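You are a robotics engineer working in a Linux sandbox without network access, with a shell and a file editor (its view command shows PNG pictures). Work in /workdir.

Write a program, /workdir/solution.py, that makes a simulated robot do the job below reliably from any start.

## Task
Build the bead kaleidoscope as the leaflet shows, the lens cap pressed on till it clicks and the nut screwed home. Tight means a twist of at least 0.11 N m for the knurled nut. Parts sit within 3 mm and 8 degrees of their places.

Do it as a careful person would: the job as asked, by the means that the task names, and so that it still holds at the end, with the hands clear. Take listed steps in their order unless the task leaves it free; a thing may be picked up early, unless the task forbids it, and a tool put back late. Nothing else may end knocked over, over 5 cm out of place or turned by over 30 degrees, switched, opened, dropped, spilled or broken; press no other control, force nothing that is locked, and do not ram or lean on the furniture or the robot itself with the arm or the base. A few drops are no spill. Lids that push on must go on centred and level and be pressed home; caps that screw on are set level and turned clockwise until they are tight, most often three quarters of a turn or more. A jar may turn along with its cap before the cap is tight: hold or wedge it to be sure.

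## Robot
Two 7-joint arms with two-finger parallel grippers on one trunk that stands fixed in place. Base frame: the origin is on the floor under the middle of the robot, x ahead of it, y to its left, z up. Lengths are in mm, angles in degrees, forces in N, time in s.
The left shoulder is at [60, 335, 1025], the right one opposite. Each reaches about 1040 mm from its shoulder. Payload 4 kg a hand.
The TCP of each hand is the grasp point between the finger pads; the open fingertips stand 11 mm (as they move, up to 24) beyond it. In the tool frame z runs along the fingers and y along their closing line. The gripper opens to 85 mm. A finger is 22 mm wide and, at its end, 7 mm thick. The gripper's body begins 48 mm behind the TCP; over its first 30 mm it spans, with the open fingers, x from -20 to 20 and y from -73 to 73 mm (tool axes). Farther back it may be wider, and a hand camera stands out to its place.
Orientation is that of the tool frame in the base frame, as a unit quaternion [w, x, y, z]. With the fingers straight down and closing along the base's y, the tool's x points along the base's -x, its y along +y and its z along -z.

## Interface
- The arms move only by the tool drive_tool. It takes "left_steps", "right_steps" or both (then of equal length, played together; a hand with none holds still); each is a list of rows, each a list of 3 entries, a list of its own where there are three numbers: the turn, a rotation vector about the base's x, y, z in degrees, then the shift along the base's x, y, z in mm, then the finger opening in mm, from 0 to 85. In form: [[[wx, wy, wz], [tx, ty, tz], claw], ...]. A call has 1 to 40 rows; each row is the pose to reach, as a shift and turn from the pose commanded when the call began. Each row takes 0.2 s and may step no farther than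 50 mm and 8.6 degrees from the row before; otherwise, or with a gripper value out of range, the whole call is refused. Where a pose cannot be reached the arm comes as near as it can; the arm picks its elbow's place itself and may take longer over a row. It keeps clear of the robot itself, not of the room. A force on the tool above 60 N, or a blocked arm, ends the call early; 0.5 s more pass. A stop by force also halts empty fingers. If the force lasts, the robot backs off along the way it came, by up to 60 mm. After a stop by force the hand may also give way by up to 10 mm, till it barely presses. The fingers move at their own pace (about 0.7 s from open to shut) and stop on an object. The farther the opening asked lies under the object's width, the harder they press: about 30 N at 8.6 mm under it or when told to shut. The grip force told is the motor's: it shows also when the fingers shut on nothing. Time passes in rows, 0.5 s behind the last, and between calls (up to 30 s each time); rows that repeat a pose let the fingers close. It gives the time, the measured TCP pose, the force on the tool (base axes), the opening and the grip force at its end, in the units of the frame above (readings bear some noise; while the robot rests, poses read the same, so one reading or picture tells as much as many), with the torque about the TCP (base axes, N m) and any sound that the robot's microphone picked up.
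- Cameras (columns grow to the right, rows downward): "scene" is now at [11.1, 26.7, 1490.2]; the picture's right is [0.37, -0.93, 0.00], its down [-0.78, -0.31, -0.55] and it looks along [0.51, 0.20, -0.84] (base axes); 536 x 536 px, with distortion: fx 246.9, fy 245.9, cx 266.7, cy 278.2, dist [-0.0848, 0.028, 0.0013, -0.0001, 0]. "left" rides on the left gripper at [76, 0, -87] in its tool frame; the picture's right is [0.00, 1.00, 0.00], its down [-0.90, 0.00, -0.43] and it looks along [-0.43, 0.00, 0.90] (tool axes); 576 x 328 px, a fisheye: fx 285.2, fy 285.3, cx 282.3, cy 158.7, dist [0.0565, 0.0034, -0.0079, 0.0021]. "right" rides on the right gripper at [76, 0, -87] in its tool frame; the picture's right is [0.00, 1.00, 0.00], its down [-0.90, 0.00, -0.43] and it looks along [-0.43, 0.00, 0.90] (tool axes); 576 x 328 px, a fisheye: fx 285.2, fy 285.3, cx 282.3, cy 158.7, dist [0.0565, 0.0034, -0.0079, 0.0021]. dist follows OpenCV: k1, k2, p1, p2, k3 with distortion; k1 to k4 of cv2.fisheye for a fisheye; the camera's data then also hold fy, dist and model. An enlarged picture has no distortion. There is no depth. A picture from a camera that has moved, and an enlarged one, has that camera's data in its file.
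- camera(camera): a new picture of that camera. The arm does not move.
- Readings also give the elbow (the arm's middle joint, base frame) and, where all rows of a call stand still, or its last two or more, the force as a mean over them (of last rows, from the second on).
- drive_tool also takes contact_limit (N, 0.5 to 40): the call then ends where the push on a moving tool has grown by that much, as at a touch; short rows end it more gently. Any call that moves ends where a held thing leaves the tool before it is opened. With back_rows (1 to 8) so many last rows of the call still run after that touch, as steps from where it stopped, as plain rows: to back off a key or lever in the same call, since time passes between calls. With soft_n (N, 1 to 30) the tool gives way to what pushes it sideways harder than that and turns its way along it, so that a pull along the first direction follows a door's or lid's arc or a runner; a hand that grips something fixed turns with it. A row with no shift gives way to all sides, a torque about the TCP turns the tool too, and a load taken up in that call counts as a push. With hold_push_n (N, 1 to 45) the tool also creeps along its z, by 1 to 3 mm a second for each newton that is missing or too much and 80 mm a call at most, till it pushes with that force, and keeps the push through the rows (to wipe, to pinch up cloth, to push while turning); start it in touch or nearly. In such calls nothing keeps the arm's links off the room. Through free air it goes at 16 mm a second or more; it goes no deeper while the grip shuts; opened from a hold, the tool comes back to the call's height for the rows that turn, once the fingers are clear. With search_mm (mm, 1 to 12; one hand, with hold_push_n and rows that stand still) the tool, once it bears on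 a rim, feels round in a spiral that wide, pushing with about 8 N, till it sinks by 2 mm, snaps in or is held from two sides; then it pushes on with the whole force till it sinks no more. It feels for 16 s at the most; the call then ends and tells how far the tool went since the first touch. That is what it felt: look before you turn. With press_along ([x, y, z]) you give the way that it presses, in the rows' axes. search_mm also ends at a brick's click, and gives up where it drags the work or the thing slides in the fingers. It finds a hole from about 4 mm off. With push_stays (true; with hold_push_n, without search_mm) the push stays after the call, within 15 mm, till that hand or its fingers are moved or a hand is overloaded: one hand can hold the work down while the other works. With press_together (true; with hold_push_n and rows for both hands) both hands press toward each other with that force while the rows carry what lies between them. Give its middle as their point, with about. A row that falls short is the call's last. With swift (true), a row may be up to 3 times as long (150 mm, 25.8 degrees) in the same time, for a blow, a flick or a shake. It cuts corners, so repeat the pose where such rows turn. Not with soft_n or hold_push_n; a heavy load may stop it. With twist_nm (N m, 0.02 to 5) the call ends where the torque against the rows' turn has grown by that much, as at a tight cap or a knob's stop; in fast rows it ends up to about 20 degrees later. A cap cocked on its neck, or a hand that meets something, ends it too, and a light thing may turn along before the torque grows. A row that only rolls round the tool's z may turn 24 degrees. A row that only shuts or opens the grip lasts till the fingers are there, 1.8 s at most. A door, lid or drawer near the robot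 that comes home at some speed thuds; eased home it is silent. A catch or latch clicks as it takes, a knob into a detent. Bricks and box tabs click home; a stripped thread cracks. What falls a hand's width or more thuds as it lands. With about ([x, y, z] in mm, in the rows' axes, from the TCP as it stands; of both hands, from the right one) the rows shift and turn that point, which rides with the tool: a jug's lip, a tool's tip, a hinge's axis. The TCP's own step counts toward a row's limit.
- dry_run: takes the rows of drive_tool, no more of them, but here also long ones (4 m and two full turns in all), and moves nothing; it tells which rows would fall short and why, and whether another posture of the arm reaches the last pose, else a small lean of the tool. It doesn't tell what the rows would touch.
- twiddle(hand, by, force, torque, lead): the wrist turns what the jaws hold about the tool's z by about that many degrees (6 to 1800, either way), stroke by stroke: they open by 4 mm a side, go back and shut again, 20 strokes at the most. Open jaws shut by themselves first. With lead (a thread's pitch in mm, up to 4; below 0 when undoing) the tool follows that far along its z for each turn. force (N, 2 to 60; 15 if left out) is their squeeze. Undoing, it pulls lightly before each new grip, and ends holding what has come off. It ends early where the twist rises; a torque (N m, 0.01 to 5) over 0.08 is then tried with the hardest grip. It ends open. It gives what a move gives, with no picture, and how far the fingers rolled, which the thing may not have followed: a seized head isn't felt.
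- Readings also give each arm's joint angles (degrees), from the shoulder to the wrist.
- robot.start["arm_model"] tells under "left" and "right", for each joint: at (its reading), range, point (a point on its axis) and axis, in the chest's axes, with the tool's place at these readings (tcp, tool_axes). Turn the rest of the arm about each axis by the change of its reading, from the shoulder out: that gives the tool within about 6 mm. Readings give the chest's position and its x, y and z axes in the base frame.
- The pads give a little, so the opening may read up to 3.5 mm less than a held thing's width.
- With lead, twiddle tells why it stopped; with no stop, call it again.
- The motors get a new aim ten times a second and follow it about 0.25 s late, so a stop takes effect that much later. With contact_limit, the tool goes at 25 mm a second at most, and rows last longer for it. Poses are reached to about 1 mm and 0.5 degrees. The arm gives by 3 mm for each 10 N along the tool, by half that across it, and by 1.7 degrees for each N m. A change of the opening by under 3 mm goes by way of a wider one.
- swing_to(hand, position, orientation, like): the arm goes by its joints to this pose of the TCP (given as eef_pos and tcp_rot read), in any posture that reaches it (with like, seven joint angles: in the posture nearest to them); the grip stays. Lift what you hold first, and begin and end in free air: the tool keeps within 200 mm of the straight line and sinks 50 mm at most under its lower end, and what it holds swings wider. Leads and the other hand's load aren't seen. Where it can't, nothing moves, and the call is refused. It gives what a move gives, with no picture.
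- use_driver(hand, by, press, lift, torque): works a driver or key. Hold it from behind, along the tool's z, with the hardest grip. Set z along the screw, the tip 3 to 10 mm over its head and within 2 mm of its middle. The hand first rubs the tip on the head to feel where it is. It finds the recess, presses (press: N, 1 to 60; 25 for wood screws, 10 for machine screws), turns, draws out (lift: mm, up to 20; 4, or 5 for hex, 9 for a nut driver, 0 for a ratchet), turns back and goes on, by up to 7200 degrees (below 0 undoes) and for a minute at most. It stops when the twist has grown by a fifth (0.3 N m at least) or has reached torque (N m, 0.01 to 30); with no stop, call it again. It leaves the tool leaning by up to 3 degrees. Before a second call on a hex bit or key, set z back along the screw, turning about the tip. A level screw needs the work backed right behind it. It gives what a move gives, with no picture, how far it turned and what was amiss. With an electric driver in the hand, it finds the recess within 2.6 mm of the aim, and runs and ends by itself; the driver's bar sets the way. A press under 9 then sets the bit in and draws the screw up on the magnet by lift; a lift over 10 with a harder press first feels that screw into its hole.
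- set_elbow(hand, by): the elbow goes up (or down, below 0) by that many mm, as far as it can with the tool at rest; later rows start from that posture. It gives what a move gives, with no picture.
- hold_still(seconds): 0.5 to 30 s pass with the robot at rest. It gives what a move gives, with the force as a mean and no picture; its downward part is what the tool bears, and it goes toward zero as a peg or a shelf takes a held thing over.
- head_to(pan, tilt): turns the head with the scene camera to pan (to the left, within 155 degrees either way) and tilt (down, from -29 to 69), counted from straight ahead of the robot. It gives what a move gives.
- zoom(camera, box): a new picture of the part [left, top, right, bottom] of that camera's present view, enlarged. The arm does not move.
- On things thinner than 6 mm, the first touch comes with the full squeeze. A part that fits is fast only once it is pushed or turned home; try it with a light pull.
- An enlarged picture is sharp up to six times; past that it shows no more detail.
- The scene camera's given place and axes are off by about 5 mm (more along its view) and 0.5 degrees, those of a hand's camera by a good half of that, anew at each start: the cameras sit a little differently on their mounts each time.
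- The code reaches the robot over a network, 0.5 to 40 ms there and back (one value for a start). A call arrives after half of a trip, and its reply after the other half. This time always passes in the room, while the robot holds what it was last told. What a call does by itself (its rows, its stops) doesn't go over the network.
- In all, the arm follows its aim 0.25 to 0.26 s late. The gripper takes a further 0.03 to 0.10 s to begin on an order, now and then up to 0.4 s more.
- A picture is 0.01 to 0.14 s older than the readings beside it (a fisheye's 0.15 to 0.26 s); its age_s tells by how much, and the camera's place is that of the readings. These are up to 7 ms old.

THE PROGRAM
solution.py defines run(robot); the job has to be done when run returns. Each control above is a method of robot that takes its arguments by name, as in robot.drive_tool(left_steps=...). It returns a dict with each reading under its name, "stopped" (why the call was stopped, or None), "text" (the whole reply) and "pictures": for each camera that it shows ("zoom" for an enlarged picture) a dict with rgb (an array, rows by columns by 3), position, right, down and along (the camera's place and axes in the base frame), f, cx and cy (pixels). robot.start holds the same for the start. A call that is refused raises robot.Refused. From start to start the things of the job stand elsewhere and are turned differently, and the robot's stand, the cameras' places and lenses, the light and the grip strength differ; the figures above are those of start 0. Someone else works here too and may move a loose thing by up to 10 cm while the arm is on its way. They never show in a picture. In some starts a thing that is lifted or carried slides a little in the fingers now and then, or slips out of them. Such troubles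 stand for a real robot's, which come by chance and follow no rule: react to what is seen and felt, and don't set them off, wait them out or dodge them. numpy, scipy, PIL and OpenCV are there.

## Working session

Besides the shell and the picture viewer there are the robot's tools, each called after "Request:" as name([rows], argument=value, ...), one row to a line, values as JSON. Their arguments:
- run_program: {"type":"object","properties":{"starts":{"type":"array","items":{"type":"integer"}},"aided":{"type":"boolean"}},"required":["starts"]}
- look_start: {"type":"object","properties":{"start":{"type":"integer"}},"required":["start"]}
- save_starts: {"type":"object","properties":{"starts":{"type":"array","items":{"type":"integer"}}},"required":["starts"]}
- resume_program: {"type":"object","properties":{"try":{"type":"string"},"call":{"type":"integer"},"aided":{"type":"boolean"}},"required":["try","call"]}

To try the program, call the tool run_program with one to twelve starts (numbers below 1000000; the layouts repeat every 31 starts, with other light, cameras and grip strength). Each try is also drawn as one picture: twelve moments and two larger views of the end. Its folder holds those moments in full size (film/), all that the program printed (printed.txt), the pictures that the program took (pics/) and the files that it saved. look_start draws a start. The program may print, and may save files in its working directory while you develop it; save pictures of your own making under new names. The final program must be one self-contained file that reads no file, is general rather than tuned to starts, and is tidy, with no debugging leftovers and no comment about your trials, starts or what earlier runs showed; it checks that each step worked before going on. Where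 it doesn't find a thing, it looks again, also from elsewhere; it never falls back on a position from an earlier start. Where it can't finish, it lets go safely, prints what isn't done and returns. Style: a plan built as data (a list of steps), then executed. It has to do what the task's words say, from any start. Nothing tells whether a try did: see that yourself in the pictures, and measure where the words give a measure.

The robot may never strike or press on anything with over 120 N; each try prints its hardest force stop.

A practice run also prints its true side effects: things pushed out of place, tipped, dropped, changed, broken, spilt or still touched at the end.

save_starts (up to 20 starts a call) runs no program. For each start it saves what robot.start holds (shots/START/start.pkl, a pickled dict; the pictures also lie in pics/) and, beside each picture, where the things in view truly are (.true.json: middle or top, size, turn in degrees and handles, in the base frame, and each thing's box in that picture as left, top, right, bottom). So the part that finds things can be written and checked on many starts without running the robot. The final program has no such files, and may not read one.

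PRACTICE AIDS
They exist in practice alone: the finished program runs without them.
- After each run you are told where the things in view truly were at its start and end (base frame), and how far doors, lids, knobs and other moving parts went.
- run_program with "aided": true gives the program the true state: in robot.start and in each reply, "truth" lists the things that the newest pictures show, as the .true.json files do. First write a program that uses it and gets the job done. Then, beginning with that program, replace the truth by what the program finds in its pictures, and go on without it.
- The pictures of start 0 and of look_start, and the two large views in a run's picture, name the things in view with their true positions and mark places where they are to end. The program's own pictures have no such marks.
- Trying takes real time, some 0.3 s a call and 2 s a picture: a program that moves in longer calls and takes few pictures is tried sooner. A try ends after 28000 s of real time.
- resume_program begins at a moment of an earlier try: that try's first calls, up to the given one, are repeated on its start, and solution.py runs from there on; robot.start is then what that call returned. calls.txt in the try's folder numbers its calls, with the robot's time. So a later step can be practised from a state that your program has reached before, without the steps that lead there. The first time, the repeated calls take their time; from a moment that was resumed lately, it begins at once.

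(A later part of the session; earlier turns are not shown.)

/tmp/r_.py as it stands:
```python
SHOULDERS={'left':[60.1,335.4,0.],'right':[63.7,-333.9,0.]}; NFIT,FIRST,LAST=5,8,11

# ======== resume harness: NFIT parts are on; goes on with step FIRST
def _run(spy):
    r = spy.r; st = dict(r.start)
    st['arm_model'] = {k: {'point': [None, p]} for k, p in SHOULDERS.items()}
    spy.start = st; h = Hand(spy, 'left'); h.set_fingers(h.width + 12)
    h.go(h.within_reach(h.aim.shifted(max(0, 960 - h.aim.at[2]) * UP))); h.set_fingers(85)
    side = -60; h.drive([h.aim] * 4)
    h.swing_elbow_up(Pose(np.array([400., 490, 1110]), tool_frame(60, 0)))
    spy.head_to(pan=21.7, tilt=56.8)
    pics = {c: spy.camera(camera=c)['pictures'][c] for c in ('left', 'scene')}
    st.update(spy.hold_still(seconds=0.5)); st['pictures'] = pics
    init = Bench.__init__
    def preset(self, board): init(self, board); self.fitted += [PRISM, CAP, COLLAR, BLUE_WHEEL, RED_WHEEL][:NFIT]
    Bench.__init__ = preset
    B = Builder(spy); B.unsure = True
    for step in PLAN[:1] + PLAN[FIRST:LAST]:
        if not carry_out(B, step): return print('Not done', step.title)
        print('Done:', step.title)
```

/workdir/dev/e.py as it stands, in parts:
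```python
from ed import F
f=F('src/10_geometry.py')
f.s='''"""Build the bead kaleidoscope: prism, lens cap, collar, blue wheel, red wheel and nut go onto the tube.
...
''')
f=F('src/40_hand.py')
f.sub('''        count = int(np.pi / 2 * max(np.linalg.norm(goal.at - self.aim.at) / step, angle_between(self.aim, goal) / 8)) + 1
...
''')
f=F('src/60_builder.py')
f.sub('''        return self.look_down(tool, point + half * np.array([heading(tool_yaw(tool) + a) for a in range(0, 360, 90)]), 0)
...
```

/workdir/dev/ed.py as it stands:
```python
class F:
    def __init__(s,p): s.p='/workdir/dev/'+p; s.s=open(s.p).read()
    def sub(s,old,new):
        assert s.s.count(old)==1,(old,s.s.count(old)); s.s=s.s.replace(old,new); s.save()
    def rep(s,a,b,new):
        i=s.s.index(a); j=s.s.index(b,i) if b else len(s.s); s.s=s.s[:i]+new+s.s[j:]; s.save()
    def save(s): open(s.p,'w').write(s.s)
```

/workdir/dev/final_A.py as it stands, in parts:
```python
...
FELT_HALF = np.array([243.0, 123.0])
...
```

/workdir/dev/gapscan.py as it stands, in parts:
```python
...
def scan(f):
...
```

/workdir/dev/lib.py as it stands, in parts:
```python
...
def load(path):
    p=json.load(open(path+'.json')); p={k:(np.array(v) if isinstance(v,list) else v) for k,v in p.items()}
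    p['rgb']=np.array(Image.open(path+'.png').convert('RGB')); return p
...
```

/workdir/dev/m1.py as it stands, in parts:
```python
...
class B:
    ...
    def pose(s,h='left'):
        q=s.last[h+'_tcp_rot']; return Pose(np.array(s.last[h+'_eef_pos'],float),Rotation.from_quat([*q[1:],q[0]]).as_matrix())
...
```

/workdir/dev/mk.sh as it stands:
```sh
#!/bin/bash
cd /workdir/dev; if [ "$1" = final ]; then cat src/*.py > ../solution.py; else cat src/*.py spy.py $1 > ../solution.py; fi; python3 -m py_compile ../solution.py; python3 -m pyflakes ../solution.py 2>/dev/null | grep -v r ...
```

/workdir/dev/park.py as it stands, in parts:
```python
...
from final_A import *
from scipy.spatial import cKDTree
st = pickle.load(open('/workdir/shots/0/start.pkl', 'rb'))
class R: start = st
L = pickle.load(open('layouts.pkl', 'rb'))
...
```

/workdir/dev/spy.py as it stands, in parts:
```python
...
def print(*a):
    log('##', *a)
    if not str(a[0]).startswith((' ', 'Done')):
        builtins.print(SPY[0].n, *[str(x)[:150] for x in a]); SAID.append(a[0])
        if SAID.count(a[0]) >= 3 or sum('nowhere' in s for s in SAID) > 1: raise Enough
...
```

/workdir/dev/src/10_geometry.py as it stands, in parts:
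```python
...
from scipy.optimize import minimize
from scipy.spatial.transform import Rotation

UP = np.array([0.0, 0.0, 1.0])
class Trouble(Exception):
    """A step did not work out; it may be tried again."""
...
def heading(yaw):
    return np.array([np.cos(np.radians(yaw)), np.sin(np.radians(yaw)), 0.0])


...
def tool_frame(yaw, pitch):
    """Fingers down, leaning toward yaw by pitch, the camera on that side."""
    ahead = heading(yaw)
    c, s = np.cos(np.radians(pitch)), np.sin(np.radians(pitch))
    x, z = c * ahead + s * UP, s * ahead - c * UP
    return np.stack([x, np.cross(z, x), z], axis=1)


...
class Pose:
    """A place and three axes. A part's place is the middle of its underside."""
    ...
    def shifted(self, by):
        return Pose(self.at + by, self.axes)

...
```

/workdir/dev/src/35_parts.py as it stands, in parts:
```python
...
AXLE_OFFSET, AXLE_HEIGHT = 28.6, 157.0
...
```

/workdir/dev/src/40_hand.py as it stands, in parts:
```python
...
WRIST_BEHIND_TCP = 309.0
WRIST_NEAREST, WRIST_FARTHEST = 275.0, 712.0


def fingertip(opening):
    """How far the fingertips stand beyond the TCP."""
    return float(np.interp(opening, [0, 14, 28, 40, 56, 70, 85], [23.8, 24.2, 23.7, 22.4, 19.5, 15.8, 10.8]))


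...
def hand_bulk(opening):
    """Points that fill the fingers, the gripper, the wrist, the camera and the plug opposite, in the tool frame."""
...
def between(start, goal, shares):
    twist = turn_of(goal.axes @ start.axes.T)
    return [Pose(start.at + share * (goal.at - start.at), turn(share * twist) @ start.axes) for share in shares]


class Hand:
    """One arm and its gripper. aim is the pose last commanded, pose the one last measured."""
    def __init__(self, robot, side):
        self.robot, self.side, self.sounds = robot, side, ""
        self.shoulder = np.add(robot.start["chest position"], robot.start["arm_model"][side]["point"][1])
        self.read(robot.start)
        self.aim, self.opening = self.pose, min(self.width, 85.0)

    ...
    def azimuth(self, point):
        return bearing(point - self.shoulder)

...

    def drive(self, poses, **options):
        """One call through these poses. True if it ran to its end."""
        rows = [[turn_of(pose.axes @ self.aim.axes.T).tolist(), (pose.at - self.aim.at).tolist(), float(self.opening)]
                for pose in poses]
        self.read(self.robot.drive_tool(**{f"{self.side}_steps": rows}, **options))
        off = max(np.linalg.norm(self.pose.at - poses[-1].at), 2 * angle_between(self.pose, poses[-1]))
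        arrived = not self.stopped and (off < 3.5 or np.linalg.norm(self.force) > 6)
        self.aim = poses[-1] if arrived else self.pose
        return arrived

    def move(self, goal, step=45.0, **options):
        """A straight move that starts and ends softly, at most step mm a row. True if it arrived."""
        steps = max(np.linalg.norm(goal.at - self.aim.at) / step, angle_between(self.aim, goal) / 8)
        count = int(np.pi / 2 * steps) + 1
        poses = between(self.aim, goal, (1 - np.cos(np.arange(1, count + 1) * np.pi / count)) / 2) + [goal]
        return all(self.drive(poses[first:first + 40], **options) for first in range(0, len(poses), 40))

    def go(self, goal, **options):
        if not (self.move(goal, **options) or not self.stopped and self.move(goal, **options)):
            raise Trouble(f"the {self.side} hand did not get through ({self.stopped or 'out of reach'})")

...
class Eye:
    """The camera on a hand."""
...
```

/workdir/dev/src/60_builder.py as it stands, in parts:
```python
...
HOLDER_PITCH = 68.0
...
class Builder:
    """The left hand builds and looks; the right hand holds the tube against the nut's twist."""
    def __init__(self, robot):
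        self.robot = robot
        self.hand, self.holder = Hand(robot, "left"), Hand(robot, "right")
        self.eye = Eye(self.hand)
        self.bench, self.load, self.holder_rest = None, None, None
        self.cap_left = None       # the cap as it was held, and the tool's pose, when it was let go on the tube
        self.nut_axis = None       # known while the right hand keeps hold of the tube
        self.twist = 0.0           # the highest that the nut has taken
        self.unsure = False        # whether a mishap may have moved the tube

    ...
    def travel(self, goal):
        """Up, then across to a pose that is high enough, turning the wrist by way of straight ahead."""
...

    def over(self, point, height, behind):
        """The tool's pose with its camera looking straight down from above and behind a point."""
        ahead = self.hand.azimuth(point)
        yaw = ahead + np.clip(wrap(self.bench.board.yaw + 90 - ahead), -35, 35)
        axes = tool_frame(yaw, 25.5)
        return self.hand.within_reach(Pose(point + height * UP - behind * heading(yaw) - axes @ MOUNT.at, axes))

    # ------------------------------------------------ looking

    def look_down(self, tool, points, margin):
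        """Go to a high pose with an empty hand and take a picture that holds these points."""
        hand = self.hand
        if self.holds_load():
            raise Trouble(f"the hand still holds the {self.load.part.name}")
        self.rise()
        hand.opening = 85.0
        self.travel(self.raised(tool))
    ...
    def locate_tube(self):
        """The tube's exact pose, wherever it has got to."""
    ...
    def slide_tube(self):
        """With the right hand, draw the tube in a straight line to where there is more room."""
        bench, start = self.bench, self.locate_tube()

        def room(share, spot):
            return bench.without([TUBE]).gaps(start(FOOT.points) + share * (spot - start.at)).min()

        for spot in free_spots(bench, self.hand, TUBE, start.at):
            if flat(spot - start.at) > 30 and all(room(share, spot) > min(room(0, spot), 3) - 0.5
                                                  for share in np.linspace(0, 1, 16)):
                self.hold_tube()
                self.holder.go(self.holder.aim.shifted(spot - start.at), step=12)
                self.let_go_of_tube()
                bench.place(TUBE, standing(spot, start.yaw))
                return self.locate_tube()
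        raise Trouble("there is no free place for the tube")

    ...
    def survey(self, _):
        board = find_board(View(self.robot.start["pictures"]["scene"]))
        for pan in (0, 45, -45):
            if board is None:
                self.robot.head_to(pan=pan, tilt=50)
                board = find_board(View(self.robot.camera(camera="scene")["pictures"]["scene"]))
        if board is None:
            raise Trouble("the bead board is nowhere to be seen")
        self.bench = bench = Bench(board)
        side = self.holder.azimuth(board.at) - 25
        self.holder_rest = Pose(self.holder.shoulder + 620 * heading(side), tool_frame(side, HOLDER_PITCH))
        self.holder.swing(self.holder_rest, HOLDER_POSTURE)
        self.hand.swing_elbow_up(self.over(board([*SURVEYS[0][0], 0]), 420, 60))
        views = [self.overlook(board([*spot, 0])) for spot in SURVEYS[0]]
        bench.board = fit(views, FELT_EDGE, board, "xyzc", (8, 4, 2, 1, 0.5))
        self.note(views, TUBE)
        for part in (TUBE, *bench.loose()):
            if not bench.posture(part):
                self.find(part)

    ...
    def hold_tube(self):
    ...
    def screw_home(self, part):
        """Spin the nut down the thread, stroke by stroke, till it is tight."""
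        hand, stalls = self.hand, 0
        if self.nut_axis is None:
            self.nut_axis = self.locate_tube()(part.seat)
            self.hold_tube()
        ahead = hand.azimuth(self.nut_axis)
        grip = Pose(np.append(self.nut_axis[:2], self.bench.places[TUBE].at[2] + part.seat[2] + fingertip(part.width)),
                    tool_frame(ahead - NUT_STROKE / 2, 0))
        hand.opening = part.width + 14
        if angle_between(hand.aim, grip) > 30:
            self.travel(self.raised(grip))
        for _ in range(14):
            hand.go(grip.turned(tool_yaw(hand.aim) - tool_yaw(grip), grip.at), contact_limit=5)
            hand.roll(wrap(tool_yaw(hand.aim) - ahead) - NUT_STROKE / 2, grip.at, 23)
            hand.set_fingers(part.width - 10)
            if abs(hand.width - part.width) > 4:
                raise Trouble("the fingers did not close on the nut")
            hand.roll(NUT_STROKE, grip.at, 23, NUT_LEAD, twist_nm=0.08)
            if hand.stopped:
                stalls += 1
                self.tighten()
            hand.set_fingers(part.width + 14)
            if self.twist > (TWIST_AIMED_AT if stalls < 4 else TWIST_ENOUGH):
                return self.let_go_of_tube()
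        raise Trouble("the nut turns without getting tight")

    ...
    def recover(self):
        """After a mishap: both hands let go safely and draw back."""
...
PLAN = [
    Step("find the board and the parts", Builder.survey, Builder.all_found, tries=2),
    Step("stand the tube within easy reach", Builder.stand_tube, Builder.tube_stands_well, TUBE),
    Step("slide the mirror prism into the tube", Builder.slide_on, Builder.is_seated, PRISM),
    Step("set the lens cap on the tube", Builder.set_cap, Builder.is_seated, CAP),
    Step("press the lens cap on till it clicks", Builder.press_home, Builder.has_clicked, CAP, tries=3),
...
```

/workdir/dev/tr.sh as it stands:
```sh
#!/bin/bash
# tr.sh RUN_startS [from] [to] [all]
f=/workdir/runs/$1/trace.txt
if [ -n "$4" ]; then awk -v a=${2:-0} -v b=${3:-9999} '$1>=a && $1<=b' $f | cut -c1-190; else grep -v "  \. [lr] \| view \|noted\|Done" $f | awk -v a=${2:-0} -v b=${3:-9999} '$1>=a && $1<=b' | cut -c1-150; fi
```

View /workdir/dev/wall.png

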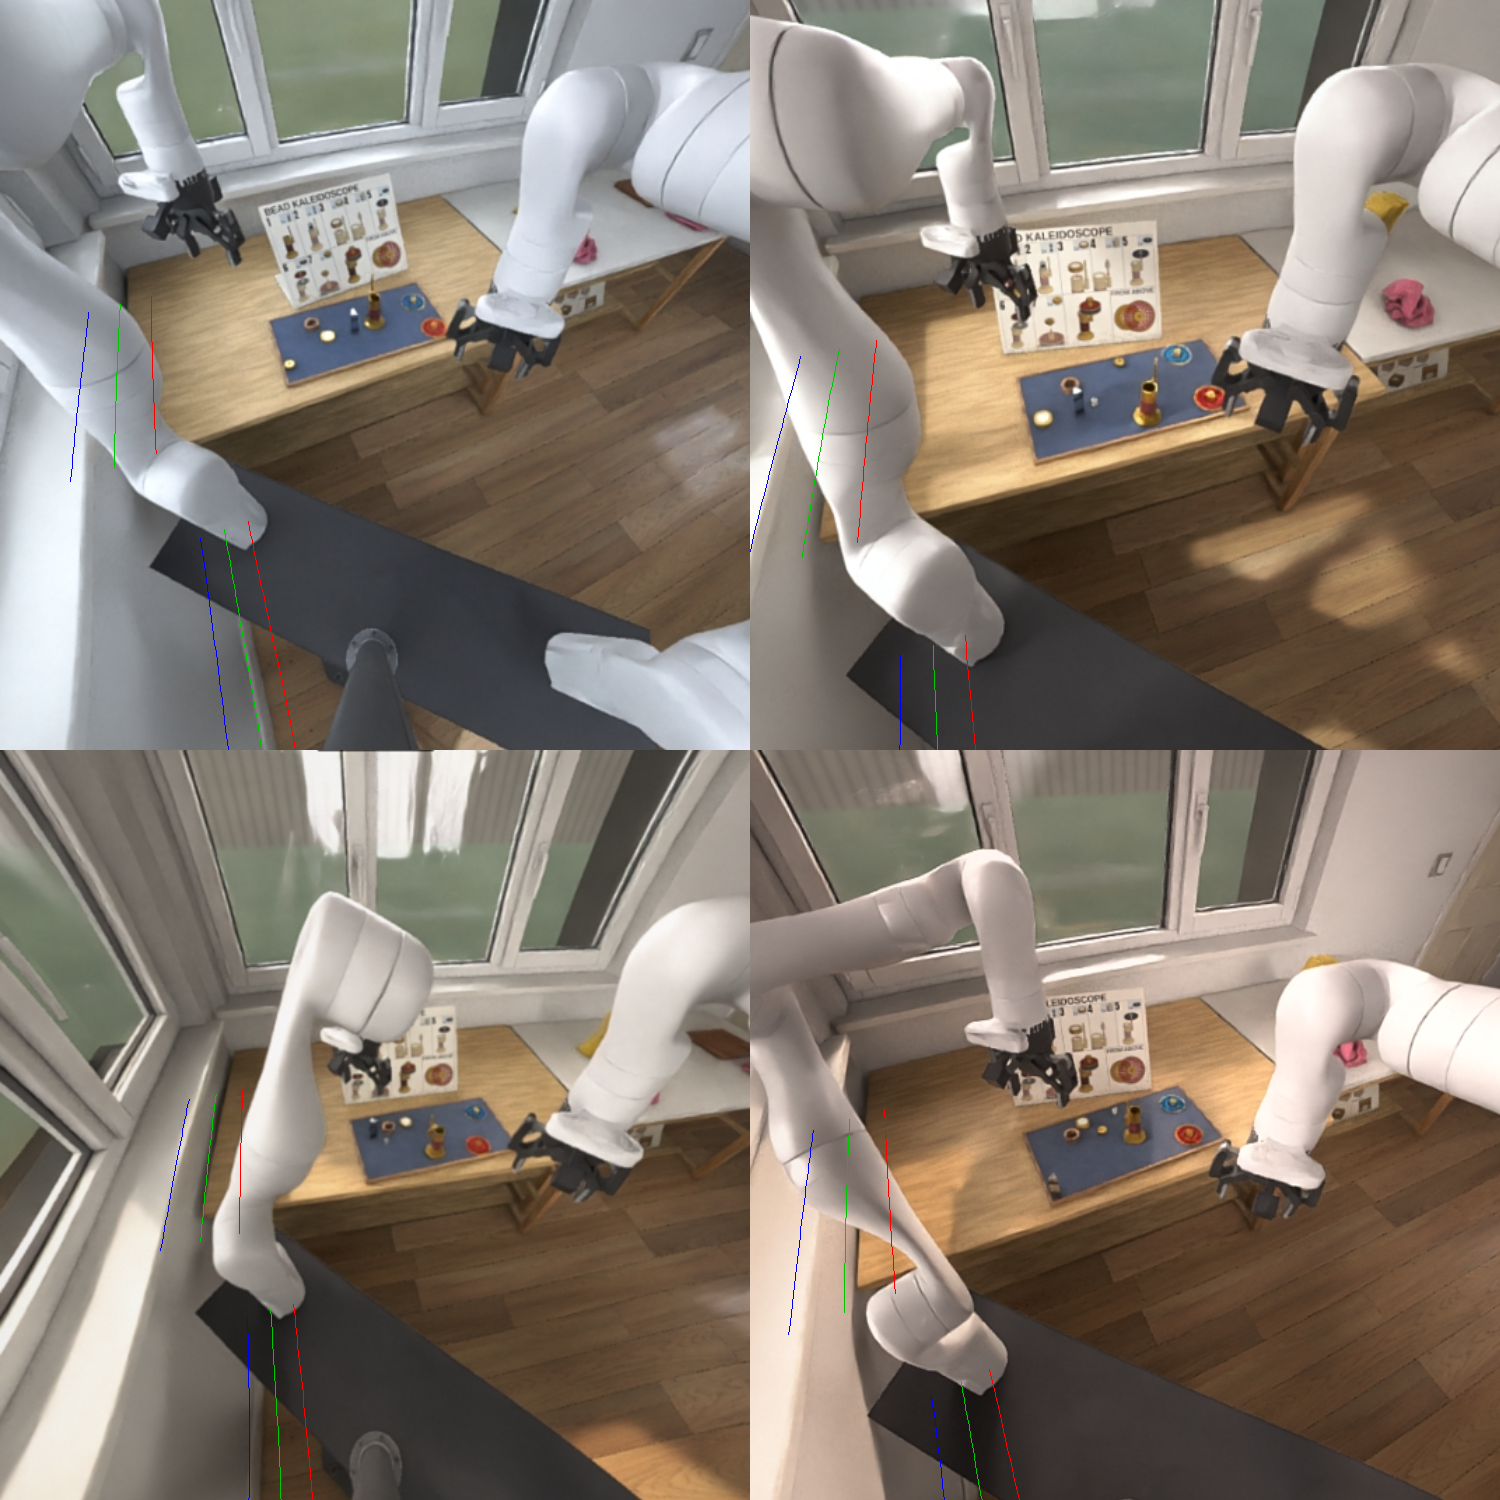

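```bash
cd /workdir/dev && grep -h -i "blocked\|passed its\|other arm\|force on\|the arm" ../runs/*/trace.txt ../runs/*/printed.txt | cut -c1-220 | tail -15; echo; for a in "025_start72 66 78" "027_start76 50 58" "025_start66 110 117" "025_start69 279 283"; do echo $a; ./tr.sh $a all | grep -v " view " | sed 's/F \[.*Tz//' | cut -c1-120; done
```

```text
0 0 [531.2 400.9 762.7] 0.3 [-0.2, 0.0, 0.8] stopped in row 8 (left hand): the force on the tool changed by as much as was asked; the commanded pose now lies on the row's line, as far along as the tool got 2.9
25 85 [530.2 399.9 753.5] 85.1 [0.5, -0.7, 0.2] stopped in row 13 (left hand): the force on the tool changed by as much as was asked; the commanded pose now lies on the row's line, as far along as the tool got 3.3
25 56 [530.4 400.2 761.6] 56.0 [0.1, -0.2, 0.6] stopped in row 9 (left hand): the force on the tool changed by as much as was asked; the commanded pose now lies on the row's line, as far along as the tool got 2.9
25 40 [529.6 400.1 763.9] 39.9 [-0.3, -0.2, 1.0] stopped in row 7 (left hand): the force on the tool changed by as much as was asked; the commanded pose now lies on the row's line, as far along as the tool got 2.5
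25 28 [529.8 400.4 765.1] 27.9 [0.3, -0.3, 0.6] stopped in row 7 (left hand): the force on the tool changed by as much as was asked; the commanded pose now lies on the row's line, as far along as the tool got 4.5
25 14 [529.9 399.5 765.5] 13.9 [0.4, 0.5, 0.4] stopped in row 7 (left hand): the force on the tool changed by as much as was asked; the commanded pose now lies on the row's line, as far along as the tool got 2.8
25 0 [529.8 399.6 765.2] 0.1 [-0.6, 0.3, 0.4] stopped in row 7 (left hand): the force on the tool changed by as much as was asked; the commanded pose now lies on the row's line, as far along as the tool got 2.8
stopped in row 7 (left hand): the force on the tool changed by as much as was asked; the commanded pose now lies on the row's line, as far along as the tool got
set t 23.9 [648.1 229.  851.5] F [0.9, -0.3, -4.2] T [0.0, -0.05, -0.01] w 34.6 stopped in row 7 (left hand): the force on the tool changed by as much as was asked; the c [] ('kaleidoscope tube', [651.0, 230.0, 817.0], 2
 on t 79.3 [646.2 224.8 864.3] F [0.8, -0.3, 0.5] T [0.02, 0.03, 0.01] w 41.4 stopped in row 6 (left hand): the force on the tool changed by as much as was asked; the c [] ('lens cap', [650.0, 227.0, 845.0], 64.0, 0) ('k
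 on t 160.7 [670.8 239.5 886. ] F [-0.1, 0.2, 0.5] T [0.03, 0.04, 0.04] w 18.5 stopped in row 12 (left hand): the force on the tool changed by as much as was asked; the  [] ('blue bead wheel', [675.0, 241.0, 859.0], 30.0
 on t 189.9 [670.2 240.2 902.5] F [0.2, -0.9, 0.3] T [-0.02, -0.03, 0.01] w 18.2 stopped in row 7 (left hand): the force on the tool changed by as much as was asked; the c [] ('red bead wheel', [675.0, 242.0, 876.0], -10
 on t 237.3 [674.9 243.3 918.5] F [-0.1, -0.4, 0.1] T [0.05, 0.04, -0.02] w 26.3 stopped in row 10 (left hand): the force on the tool changed by as much as was asked; the  [] ('knurled nut', [674.0, 243.0, 899.0], 120.0,
197 start the knurled nut on its thread: the left hand did not get through (stopped in row 8 (left hand): the force on the tool passed its limit at 83 N (
{'t': 354.3, 'stopped': 'stopped in row 9 (right hand): the force on the tool passed its limit at 66 N (the readings are from after the stop) (hand on the other arm); the commanded pose is now the measured one', 'left_ee

025_start72 66 78
 66  147  511  . l 4 [599.7, 288.1, 943.6]  -0.03 w 33.1 0.0 j [ 26  25  19 102   9  33 -39]  
 67  149  512  . l 4 [534.5, 262.6, 947.9]  -0.01 w 85.4 0.0 j [ 40  19  26 111  16  34 -56]  
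 68  149  538 SEATED mirror prism True [604.8 293.1 738.4] 22 (err, ([-0.5,  0.8, -0.6]), 1, tilt, 0) (([604.2, 294.2, 7
 68  149  538 ## Done: slide the mirror prism into the tube
 69  152  540  . l 10 [362.7, 421.3, 1039.3]  0.0 w 85.4 0.0 j [ 39 -15  30 124  33  57 -68]  
 70  152  569 noted (lens cap, ([431, 483, 729]))
 70  152  569 found lens cap [430.6 483.1 729.4] 0 (err, ([ 0.6, -0.9, -0.6]), , tilt, 0)
 71  156  573  . l 14 [423.9, 486.5, 933.0]  0.0 w 57.3 0.1 j [ 73 -51  86 130  54  33   4]  
 72  163  583  . l 7 (conta, 6) [424.0, 484.1, 779.1]  0.0 w 57.3 0.1 j [110 -44 156 137  65 -20  10]  
 73  163  608 close True lens cap [430.  483.7 729.4] 0 (err, ([ 0. , -0.3, -0.6]), , tilt, 0)
 74  164  610  . l 2 [423.3, 485.6, 773.5]  -0.03 w 57.3 0.1 j [110 -45 158 137  64 -21  11]  
 75  166  616  . l 7 (conta, 4) [423.9, 487.0, 756.2]  -0.03 w 57.3 0.1 j [111 -48 158 137  58 -22  18]  
 76  168  617  . l 2 [423.8, 486.6, 756.3]  0.03 w 40.7 29.6 j [111 -48 158 137  58 -22  19]  
 77  169  619  . l 4 [423.9, 485.9, 766.9]  0.01 w 40.7 29.8 j [109 -47 156 137  59 -20  17]  
 77  169  619 TOOK lens cap p36 l2 t0 y-20 [-10.2  -0.   25.9] w 40.7
 78  172  623  . l 8 [424.4, 485.4, 943.3]  0.0 w 40.7 29.6 j [ 72 -47  87 129  47  31  10]  
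027_start76 50 58
 50  111  421 noted (mirror prism, ([435, 378, 738]))
 50  111  421 found mirror prism [435.2 377.5 738. ] 17 (err, ([-1.7, -0.5, -1. ]), -1, tilt, 0)
 51  115  425  . l 10 [365.0, 316.7, 1046.3]  0.04 w 36.0 0.0 j [ 55 -24  33 127  26  51 -30]  
 52  119  433  . l 15 [436.1, 386.5, 931.2]  -0.02 w 36.0 0.0 j [ 96 -71  81 112  42  65  48]  
 53  122  438  . l 4 (conta, 6) [436.8, 385.2, 852.7]  0.01 w 36.0 0.1 j [ 97 -77  90 117  51  58  49]  
 54  122  477 close True mirror prism [436.7 378.2 738. ] 18 (err, ([-0.1,  0.2, -1. ]), 0, tilt, 0)
 55  124  479  . l 2 [438.7, 386.1, 848.2]  0.0 w 36.0 0.0 j [ 97 -77  91 117  52  57  48]  
 56  126  481  . l 9 (conta, 4) [437.1, 386.1, 822.5]  0.0 w 36.0 0.0 j [ 97 -79  94 118  56  55  48]  
 57  128  483  . l 2 [437.0, 386.1, 822.6]  -0.01 w 20.2 20.2 j [ 97 -79  94 118  55  55  48]  
 58  129  485  . l 4 [437.0, 385.9, 833.1]  -0.03 w 20.2 20.3 j [ 97 -78  92 118  54  56  48]  
 58  129  485 TOOK mirror prism p36 l60 t0 y-72 [-43.8   3.3  72.8] w 20.2
025_start66 110 117
110  226  835 close True spacer collar [461.3 357.8 739.3] 0 (err, ([ 0.3, -0.2,  0.3]), , tilt, 0)
111  228  837  . l 2 [455.9, 361.8, 785.9]  0.0 w 28.9 0.1 j [104 -65 114 137 112  23 -34]  
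112  229  838  . l 6 (conta, 4) [455.2, 363.1, 770.0]  0.01 w 28.9 0.0 j [104 -69 114 137 116  26 -35]  
113  230  841  . l 2 [455.3, 363.1, 770.1]  0.02 w 13.0 30.3 j [104 -69 114 137 116  26 -35]  
114  232  843  . l 4 [455.5, 362.7, 780.3]  -0.01 w 13.0 31.1 j [104 -67 114 137 113  24 -34]  
114  232  843 TOOK spacer collar p36 l6 t0 y-40 [-11.5   0.   29.7] w 13.0
115  234  846  . l 7 [455.5, 363.4, 948.8]  0.02 w 13.0 30.5 j [ 91 -54  81 128  53  39   5]  
116  238  850  . l 13 [705.7, 302.0, 944.8]  0.01 w 13.0 30.6 j [162 -40 136  93  72  46 -81]  
117  238  883 load [-11.7  -0.   29.6] moved [-0.2 -0.  -0.1] [712.8 304.9 914. ] 61 (err, ([-0.2, -0.1,  1. ]), , tilt,
117  238  883 seat [736.6 314.8 739.3] match 0.67 [709.9 304.6 739.3] 21 (err, ([-0.4,  0.2,  0.3]), 0, tilt, 0)
025_start69 279 283
279  711 2553 noted
280  720 2560  . l 6 [361.9, 320.7, 1048.1]  0.01 w 85.3 0.1 j [ 46 -10  17 120  30  64 -84]  
281  720 2577 noted
282  729 2583  . l 7 [302.1, 467.5, 1046.7]  -0.02 w 85.3 0.1 j [ 39 -28  30 128  38  65 -68]  
283  729 2602 noted
```

```bash
cd /workdir/dev && python3 - <<'EOF'
from ed import F
g = F('src/10_geometry.py')
g.sub("from scipy.spatial.transform import Rotation\n", "from scipy.spatial import cKDTree\nfrom scipy.spatial.transform import Rotation\n")
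h = F('src/40_hand.py')
h.sub("WRIST_NEAREST, WRIST_FARTHEST = 275.0, 712.0\n", "WRIST_NEAREST, WRIST_FARTHEST = 275.0, 712.0\nHANDS_APART = 10.0\n")
h.sub('''        self.robot, self.side, self.sounds = robot, side, ""\n''', '''        self.robot, self.side, self.sounds, self.partner = robot, side, "", None\n''')
h.sub('''    def drive(self, poses, **options):
''', '''    def bulk(self, pose):
        return pose(hand_bulk(round(max(self.width, self.opening))))

    def nears_partner(self, poses):
        """Would the hand come too close to the other one on its way through these poses?"""
        other = cKDTree(self.partner.bulk(self.partner.pose))
        gaps = [other.query(self.bulk(pose), distance_upper_bound=HANDS_APART)[0].min() for pose in (self.aim, *poses)]
        return min(gaps) < gaps[0] - 1

    def drive(self, poses, **options):
''')
h.sub('''        return all(self.drive(poses[first:first + 40], **options) for first''', '''        if self.nears_partner(poses):
            raise Trouble(f"the {self.partner.side} hand is in the way")
        return all(self.drive(poses[first:first + 40], **options) for first''')
b = F('src/60_builder.py')
b.sub('''        self.eye = Eye(self.hand)
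''', '''        self.hand.partner, self.holder.partner = self.holder, self.hand
        self.eye = Eye(self.hand)
''')
b.sub('''    # ------------------------------------------------ looking
''', '''    def stand_back(self):
        """Raise the left hand high over the board's left end, where the right hand passes under it."""
        self.travel(self.over(self.bench.board([-FELT_HALF[0], 0, 0]), 540, 0))

    # ------------------------------------------------ looking
''')
b.sub('''                self.hold_tube()
                self.holder.go(self.holder.aim.shifted(spot''', '''                self.stand_back()
                self.hold_tube()
                self.holder.go(self.holder.aim.shifted(spot''')
b.sub('''            self.nut_axis = self.locate_tube()(part.seat)
            self.hold_tube()
''', '''            self.nut_axis = self.locate_tube()(part.seat)
            self.stand_back()
            self.hold_tube()
''')
b.sub("self.holder.azimuth(board.at) - 25", "self.holder.azimuth(board.at) - 38")
EOF
./mk.sh final; diff final_A.py ../solution.py; awk 'length>120' ../solution.py; cp ../solution.py final_B.py; cat rs.sh
```

```text
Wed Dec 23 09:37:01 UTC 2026
14a15
> from scipy.spatial import cKDTree
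744a746
> HANDS_APART = 10.0
781c783
<         self.robot, self.side, self.sounds = robot, side, ""
---
>         self.robot, self.side, self.sounds, self.partner = robot, side, "", None
809a812,820
>     def bulk(self, pose):
>         return pose(hand_bulk(round(max(self.width, self.opening))))
> 
>     def nears_partner(self, poses):
>         """Would the hand come too close to the other one on its way through these poses?"""
>         other = cKDTree(self.partner.bulk(self.partner.pose))
>         gaps = [other.query(self.bulk(pose), distance_upper_bound=HANDS_APART)[0].min() for pose in (self.aim, *poses)]
>         return min(gaps) < gaps[0] - 1
> 
824a836,837
>         if self.nears_partner(poses):
>             raise Trouble(f"the {self.partner.side} hand is in the way")
1004a1018
>         self.hand.partner, self.holder.partner = self.holder, self.hand
1045a1060,1063
>     def stand_back(self):
>         """Raise the left hand high over the board's left end, where the right hand passes under it."""
>         self.travel(self.over(self.bench.board([-FELT_HALF[0], 0, 0]), 540, 0))
> 
1276a1295
>                 self.stand_back()
1377c1396
<         side = self.holder.azimuth(board.at) - 25
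---
>         side = self.holder.azimuth(board.at) - 38
1482a1502
>             self.stand_back()
#!/bin/bash
# rs.sh NFIT FIRST LAST [extra]
cd /workdir/dev; (echo "SHOULDERS={'left':[60.1,335.4,0.],'right':[63.7,-333.9,0.]}; NFIT,FIRST,LAST=$1,$2,$3"; cat r.py $4) > /tmp/r_.py; ./mk.sh /tmp/r_.py
```

```bash
cd /workdir/dev && python3 - <<'EOF'
import pickle, numpy as np, time
from final_B import *
st = pickle.load(open('/workdir/shots/0/start.pkl', 'rb'))
class R: start = st
h = Hand(R, 'right'); at = np.array([600., 300, 739]); az = h.azimuth(at)
axes = tool_frame(az, HOLDER_PITCH); g = Pose(at + 48 * UP - 8 * axes[:, 2], axes)
way = between(g, g.shifted(-70 * axes[:, 2]), np.linspace(0, 1, 5)) + between(g.shifted(-70 * axes[:, 2]), g.shifted(-150 * axes[:, 2] + 60 * UP), np.linspace(0, 1, 6))
for rel in (0, -30, -65, -90, -120, -150, 180, 120, 60):
    axle = at + AXLE_OFFSET * heading(az + rel); out = []
    for w in (26, 40):
        tools = [Pose(axle + (146 + fingertip(26)) * UP, tool_frame(y, 0)) for y in range(0, 360, 10)]
        T = cKDTree(np.vstack([t(hand_bulk(w)) for t in tools]))
        out += [round(T.query(g(hand_bulk(34)))[0].min()), round(min(T.query(p(hand_bulk(62)))[0].min() for p in way))]
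    print(rel, out)
l = Hand(R, 'left'); l.partner = h; t = time.time(); print(l.nears_partner([l.aim] * 20), time.time() - t)
h.pose = Pose(l.pose.at + [0, -200, 0], l.pose.axes); t = time.time(); print(l.nears_partner(between(l.aim, l.aim.shifted([0, -100, 0]), np.linspace(0, 1, 20))), time.time() - t)
EOF
```

```text
0 [26, 26, 23, 23]
-30 [24, 24, 21, 21]
-65 [18, 18, 15, 15]
-90 [10, 10, 4, 4]
-120 [1, 1, 1, 1]
-150 [1, 1, 0, 0]
180 [1, 1, 0, 0]
120 [1, 1, 1, 1]
60 [19, 19, 17, 17]
False 0.012047529220581055
True 0.01522970199584961
```

```bash
cd /workdir/dev && python3 - <<'EOF'
from ed import F
h = F('src/40_hand.py')
h.sub("HANDS_APART = 10.0", "HANDS_APART = 5.0")
h.sub('''        if self.nears_partner(poses):
            raise Trouble(f"the {self.partner.side} hand is in the way")
        return all(self.drive(''', '''        return all(self.drive(''')
h.sub('''        """One call through these poses. True if it ran to its end."""
''', '''        """One call through these poses. True if it ran to its end."""
        if self.nears_partner(poses):
            raise Trouble(f"the {self.partner.side} hand is in the way")
''')
EOF
./mk.sh final; cp ../solution.py final_B.py; cat r.py
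```

```text
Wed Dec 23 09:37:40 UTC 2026

# ======== resume harness: NFIT parts are on; goes on with step FIRST
def _run(spy):
    r = spy.r; st = dict(r.start)
    st['arm_model'] = {k: {'point': [None, p]} for k, p in SHOULDERS.items()}
    spy.start = st; h = Hand(spy, 'left'); h.set_fingers(h.width + 12)
    h.go(h.within_reach(h.aim.shifted(max(0, 960 - h.aim.at[2]) * UP))); h.set_fingers(85)
    side = -60; h.drive([h.aim] * 4)
    h.swing_elbow_up(Pose(np.array([400., 490, 1110]), tool_frame(60, 0)))
    spy.head_to(pan=21.7, tilt=56.8)
    pics = {c: spy.camera(camera=c)['pictures'][c] for c in ('left', 'scene')}
    st.update(spy.hold_still(seconds=0.5)); st['pictures'] = pics
    init = Bench.__init__
    def preset(self, board): init(self, board); self.fitted += [PRISM, CAP, COLLAR, BLUE_WHEEL, RED_WHEEL][:NFIT]
    Bench.__init__ = preset
    B = Builder(spy); B.unsure = True
    for step in PLAN[:1] + PLAN[FIRST:LAST]:
        if not carry_out(B, step): return print('Not done', step.title)
        print('Done:', step.title)
```

```bash
cd /workdir/dev && sed -i "s/h = Hand(spy, 'left'); h.set_fingers/h = Hand(spy, 'left'); h.partner = Hand(spy, 'right'); h.set_fingers/" r.py && cat > /tmp/extra.py <<'EOF'

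_screw = Builder.screw_home
def _screw_after_letting_go(self, part):
    self.recover(); return _screw(self, part)
PLAN[9].do = _screw_after_letting_go
EOF
./rs.sh 5 8 11 /tmp/extra.py
```

```text
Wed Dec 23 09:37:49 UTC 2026
```

Request:
resume_program(try="029_start22", call=159)

```text
start 22: the program ran to its end; ended at 608 s after 129 calls; force stops 0; side effects: none; picture: runs/038_start22/film.png
truly, at the start (base frame, mm): kaleidoscope tube middle [523.0, 550.0, 808.0], turned -136.0 degrees; mirror prism middle [654.0, 482.0, 778.0], turned -124.0 degrees; spacer collar middle [588.0, 378.0, 746.0], turned 146.0 degrees; blue bead wheel middle [775.0, 281.0, 747.0], turned -135.0 degrees; red bead wheel middle [711.0, 169.0, 747.0], turned -39.0 degrees; lens cap middle [786.0, 105.0, 745.0], turned -38.0 degrees; knurled nut middle [653.0, 327.0, 746.0], turned -31.0 degrees
truly, at the end (base frame, mm): kaleidoscope tube middle [568.0, 413.0, 817.0], turned 18.0 degrees; spacer collar middle [594.0, 421.0, 844.0], turned 166.0 degrees; blue bead wheel middle [593.0, 421.0, 859.0], turned -87.0 degrees; red bead wheel middle [593.0, 421.0, 876.0], turned -29.0 degrees; lens cap middle [567.0, 412.0, 836.0], turned 1.0 degrees; knurled nut middle [593.0, 421.0, 893.0], turned -7.0 degrees; blue bead board middle [707.0, 276.0, 742.0], turned -45.0 degrees
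twist 0.18 wall 949
```

```bash
cd /workdir/dev && ./mk.sh final && md5sum ../solution.py final_B.py; ./tr.sh 038_start22 0 200 | cut -c1-140 | head -30; python3 gapscan.py 038; python3 - <<'EOF'
import gapscan as G
o = G.scan('/workdir/runs/038_start22/trace.txt')
d = {}
for hh, arm, n, h, ph in o:
    if h == 'r': d[n] = min(d.get(n, 999), round(hh))
print(d)
EOF
```

```text
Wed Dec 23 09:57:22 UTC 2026
b2266fff9532ef156618051e3aef9fa4  ../solution.py
b2266fff9532ef156618051e3aef9fa4  final_B.py
 24  361  418 TUBE [610.  266.3 739.1] 21
 26  363  428 found knurled nut [654.3 325.9 739.1] 0
 26  363  429 NO ROOM knurled nut
 28  366  440 TUBE [610.2 265.9 739.1] 21
 40  397  486 TUBE [566.7 411.7 739.1] 21
 42  400  498 found knurled nut [653.3 326.4 739.1] 0
 45  409  518 close True knurled nut [653.2 327.1 739.1] 0
 49  416  525 TOOK knurled nut p0 l2 t0 y0 [-0.4  0.  26.7] w 25.7
 52  419  542 load [-0.4  0.1 26.7] moved [-0.   0.1  0. ] [571.4 413.7 914.5] 21
 52  419  542 seat [593.6 421.3 739.1] match 0.88 [566.9 411.1 739.1] 21
 58  432  571 load [-0.4  0.  26.7] moved [ 0.  -0.1 -0. ] [571.6 413.5 914.3] 21
 58  432  571 seat [593.3 421.4 739.1] match 0.83 [566.6 411.1 739.1] 21
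 62  439  586 lowered True height 152.6 None None
 75  475  654 TUBE [567.8 412.5 739.1] 20
120  589  921 twist 0.18333333333333335
128  606  947 SEATED knurled nut True [566.3 411.3 739.1] 20 None
038_start22 hand-hand all   22@89l  early   26@55r | arm   64@84l start the knurled nut 
{'12': 300, '30': 275, '31': 277, '32': 284, '33': 284, '34': 238, '35': 236, '36': 233, '37': 196, '38': 203, '53': 105, '54': 77, '55': 26, '56': 26, '67': 55, '68': 62, '69': 58, '70': 101, '77': 195, '78': 199, '79': 233, '80': 238, '122': 22, '123': 35, '124': 76, '125': 108}
```

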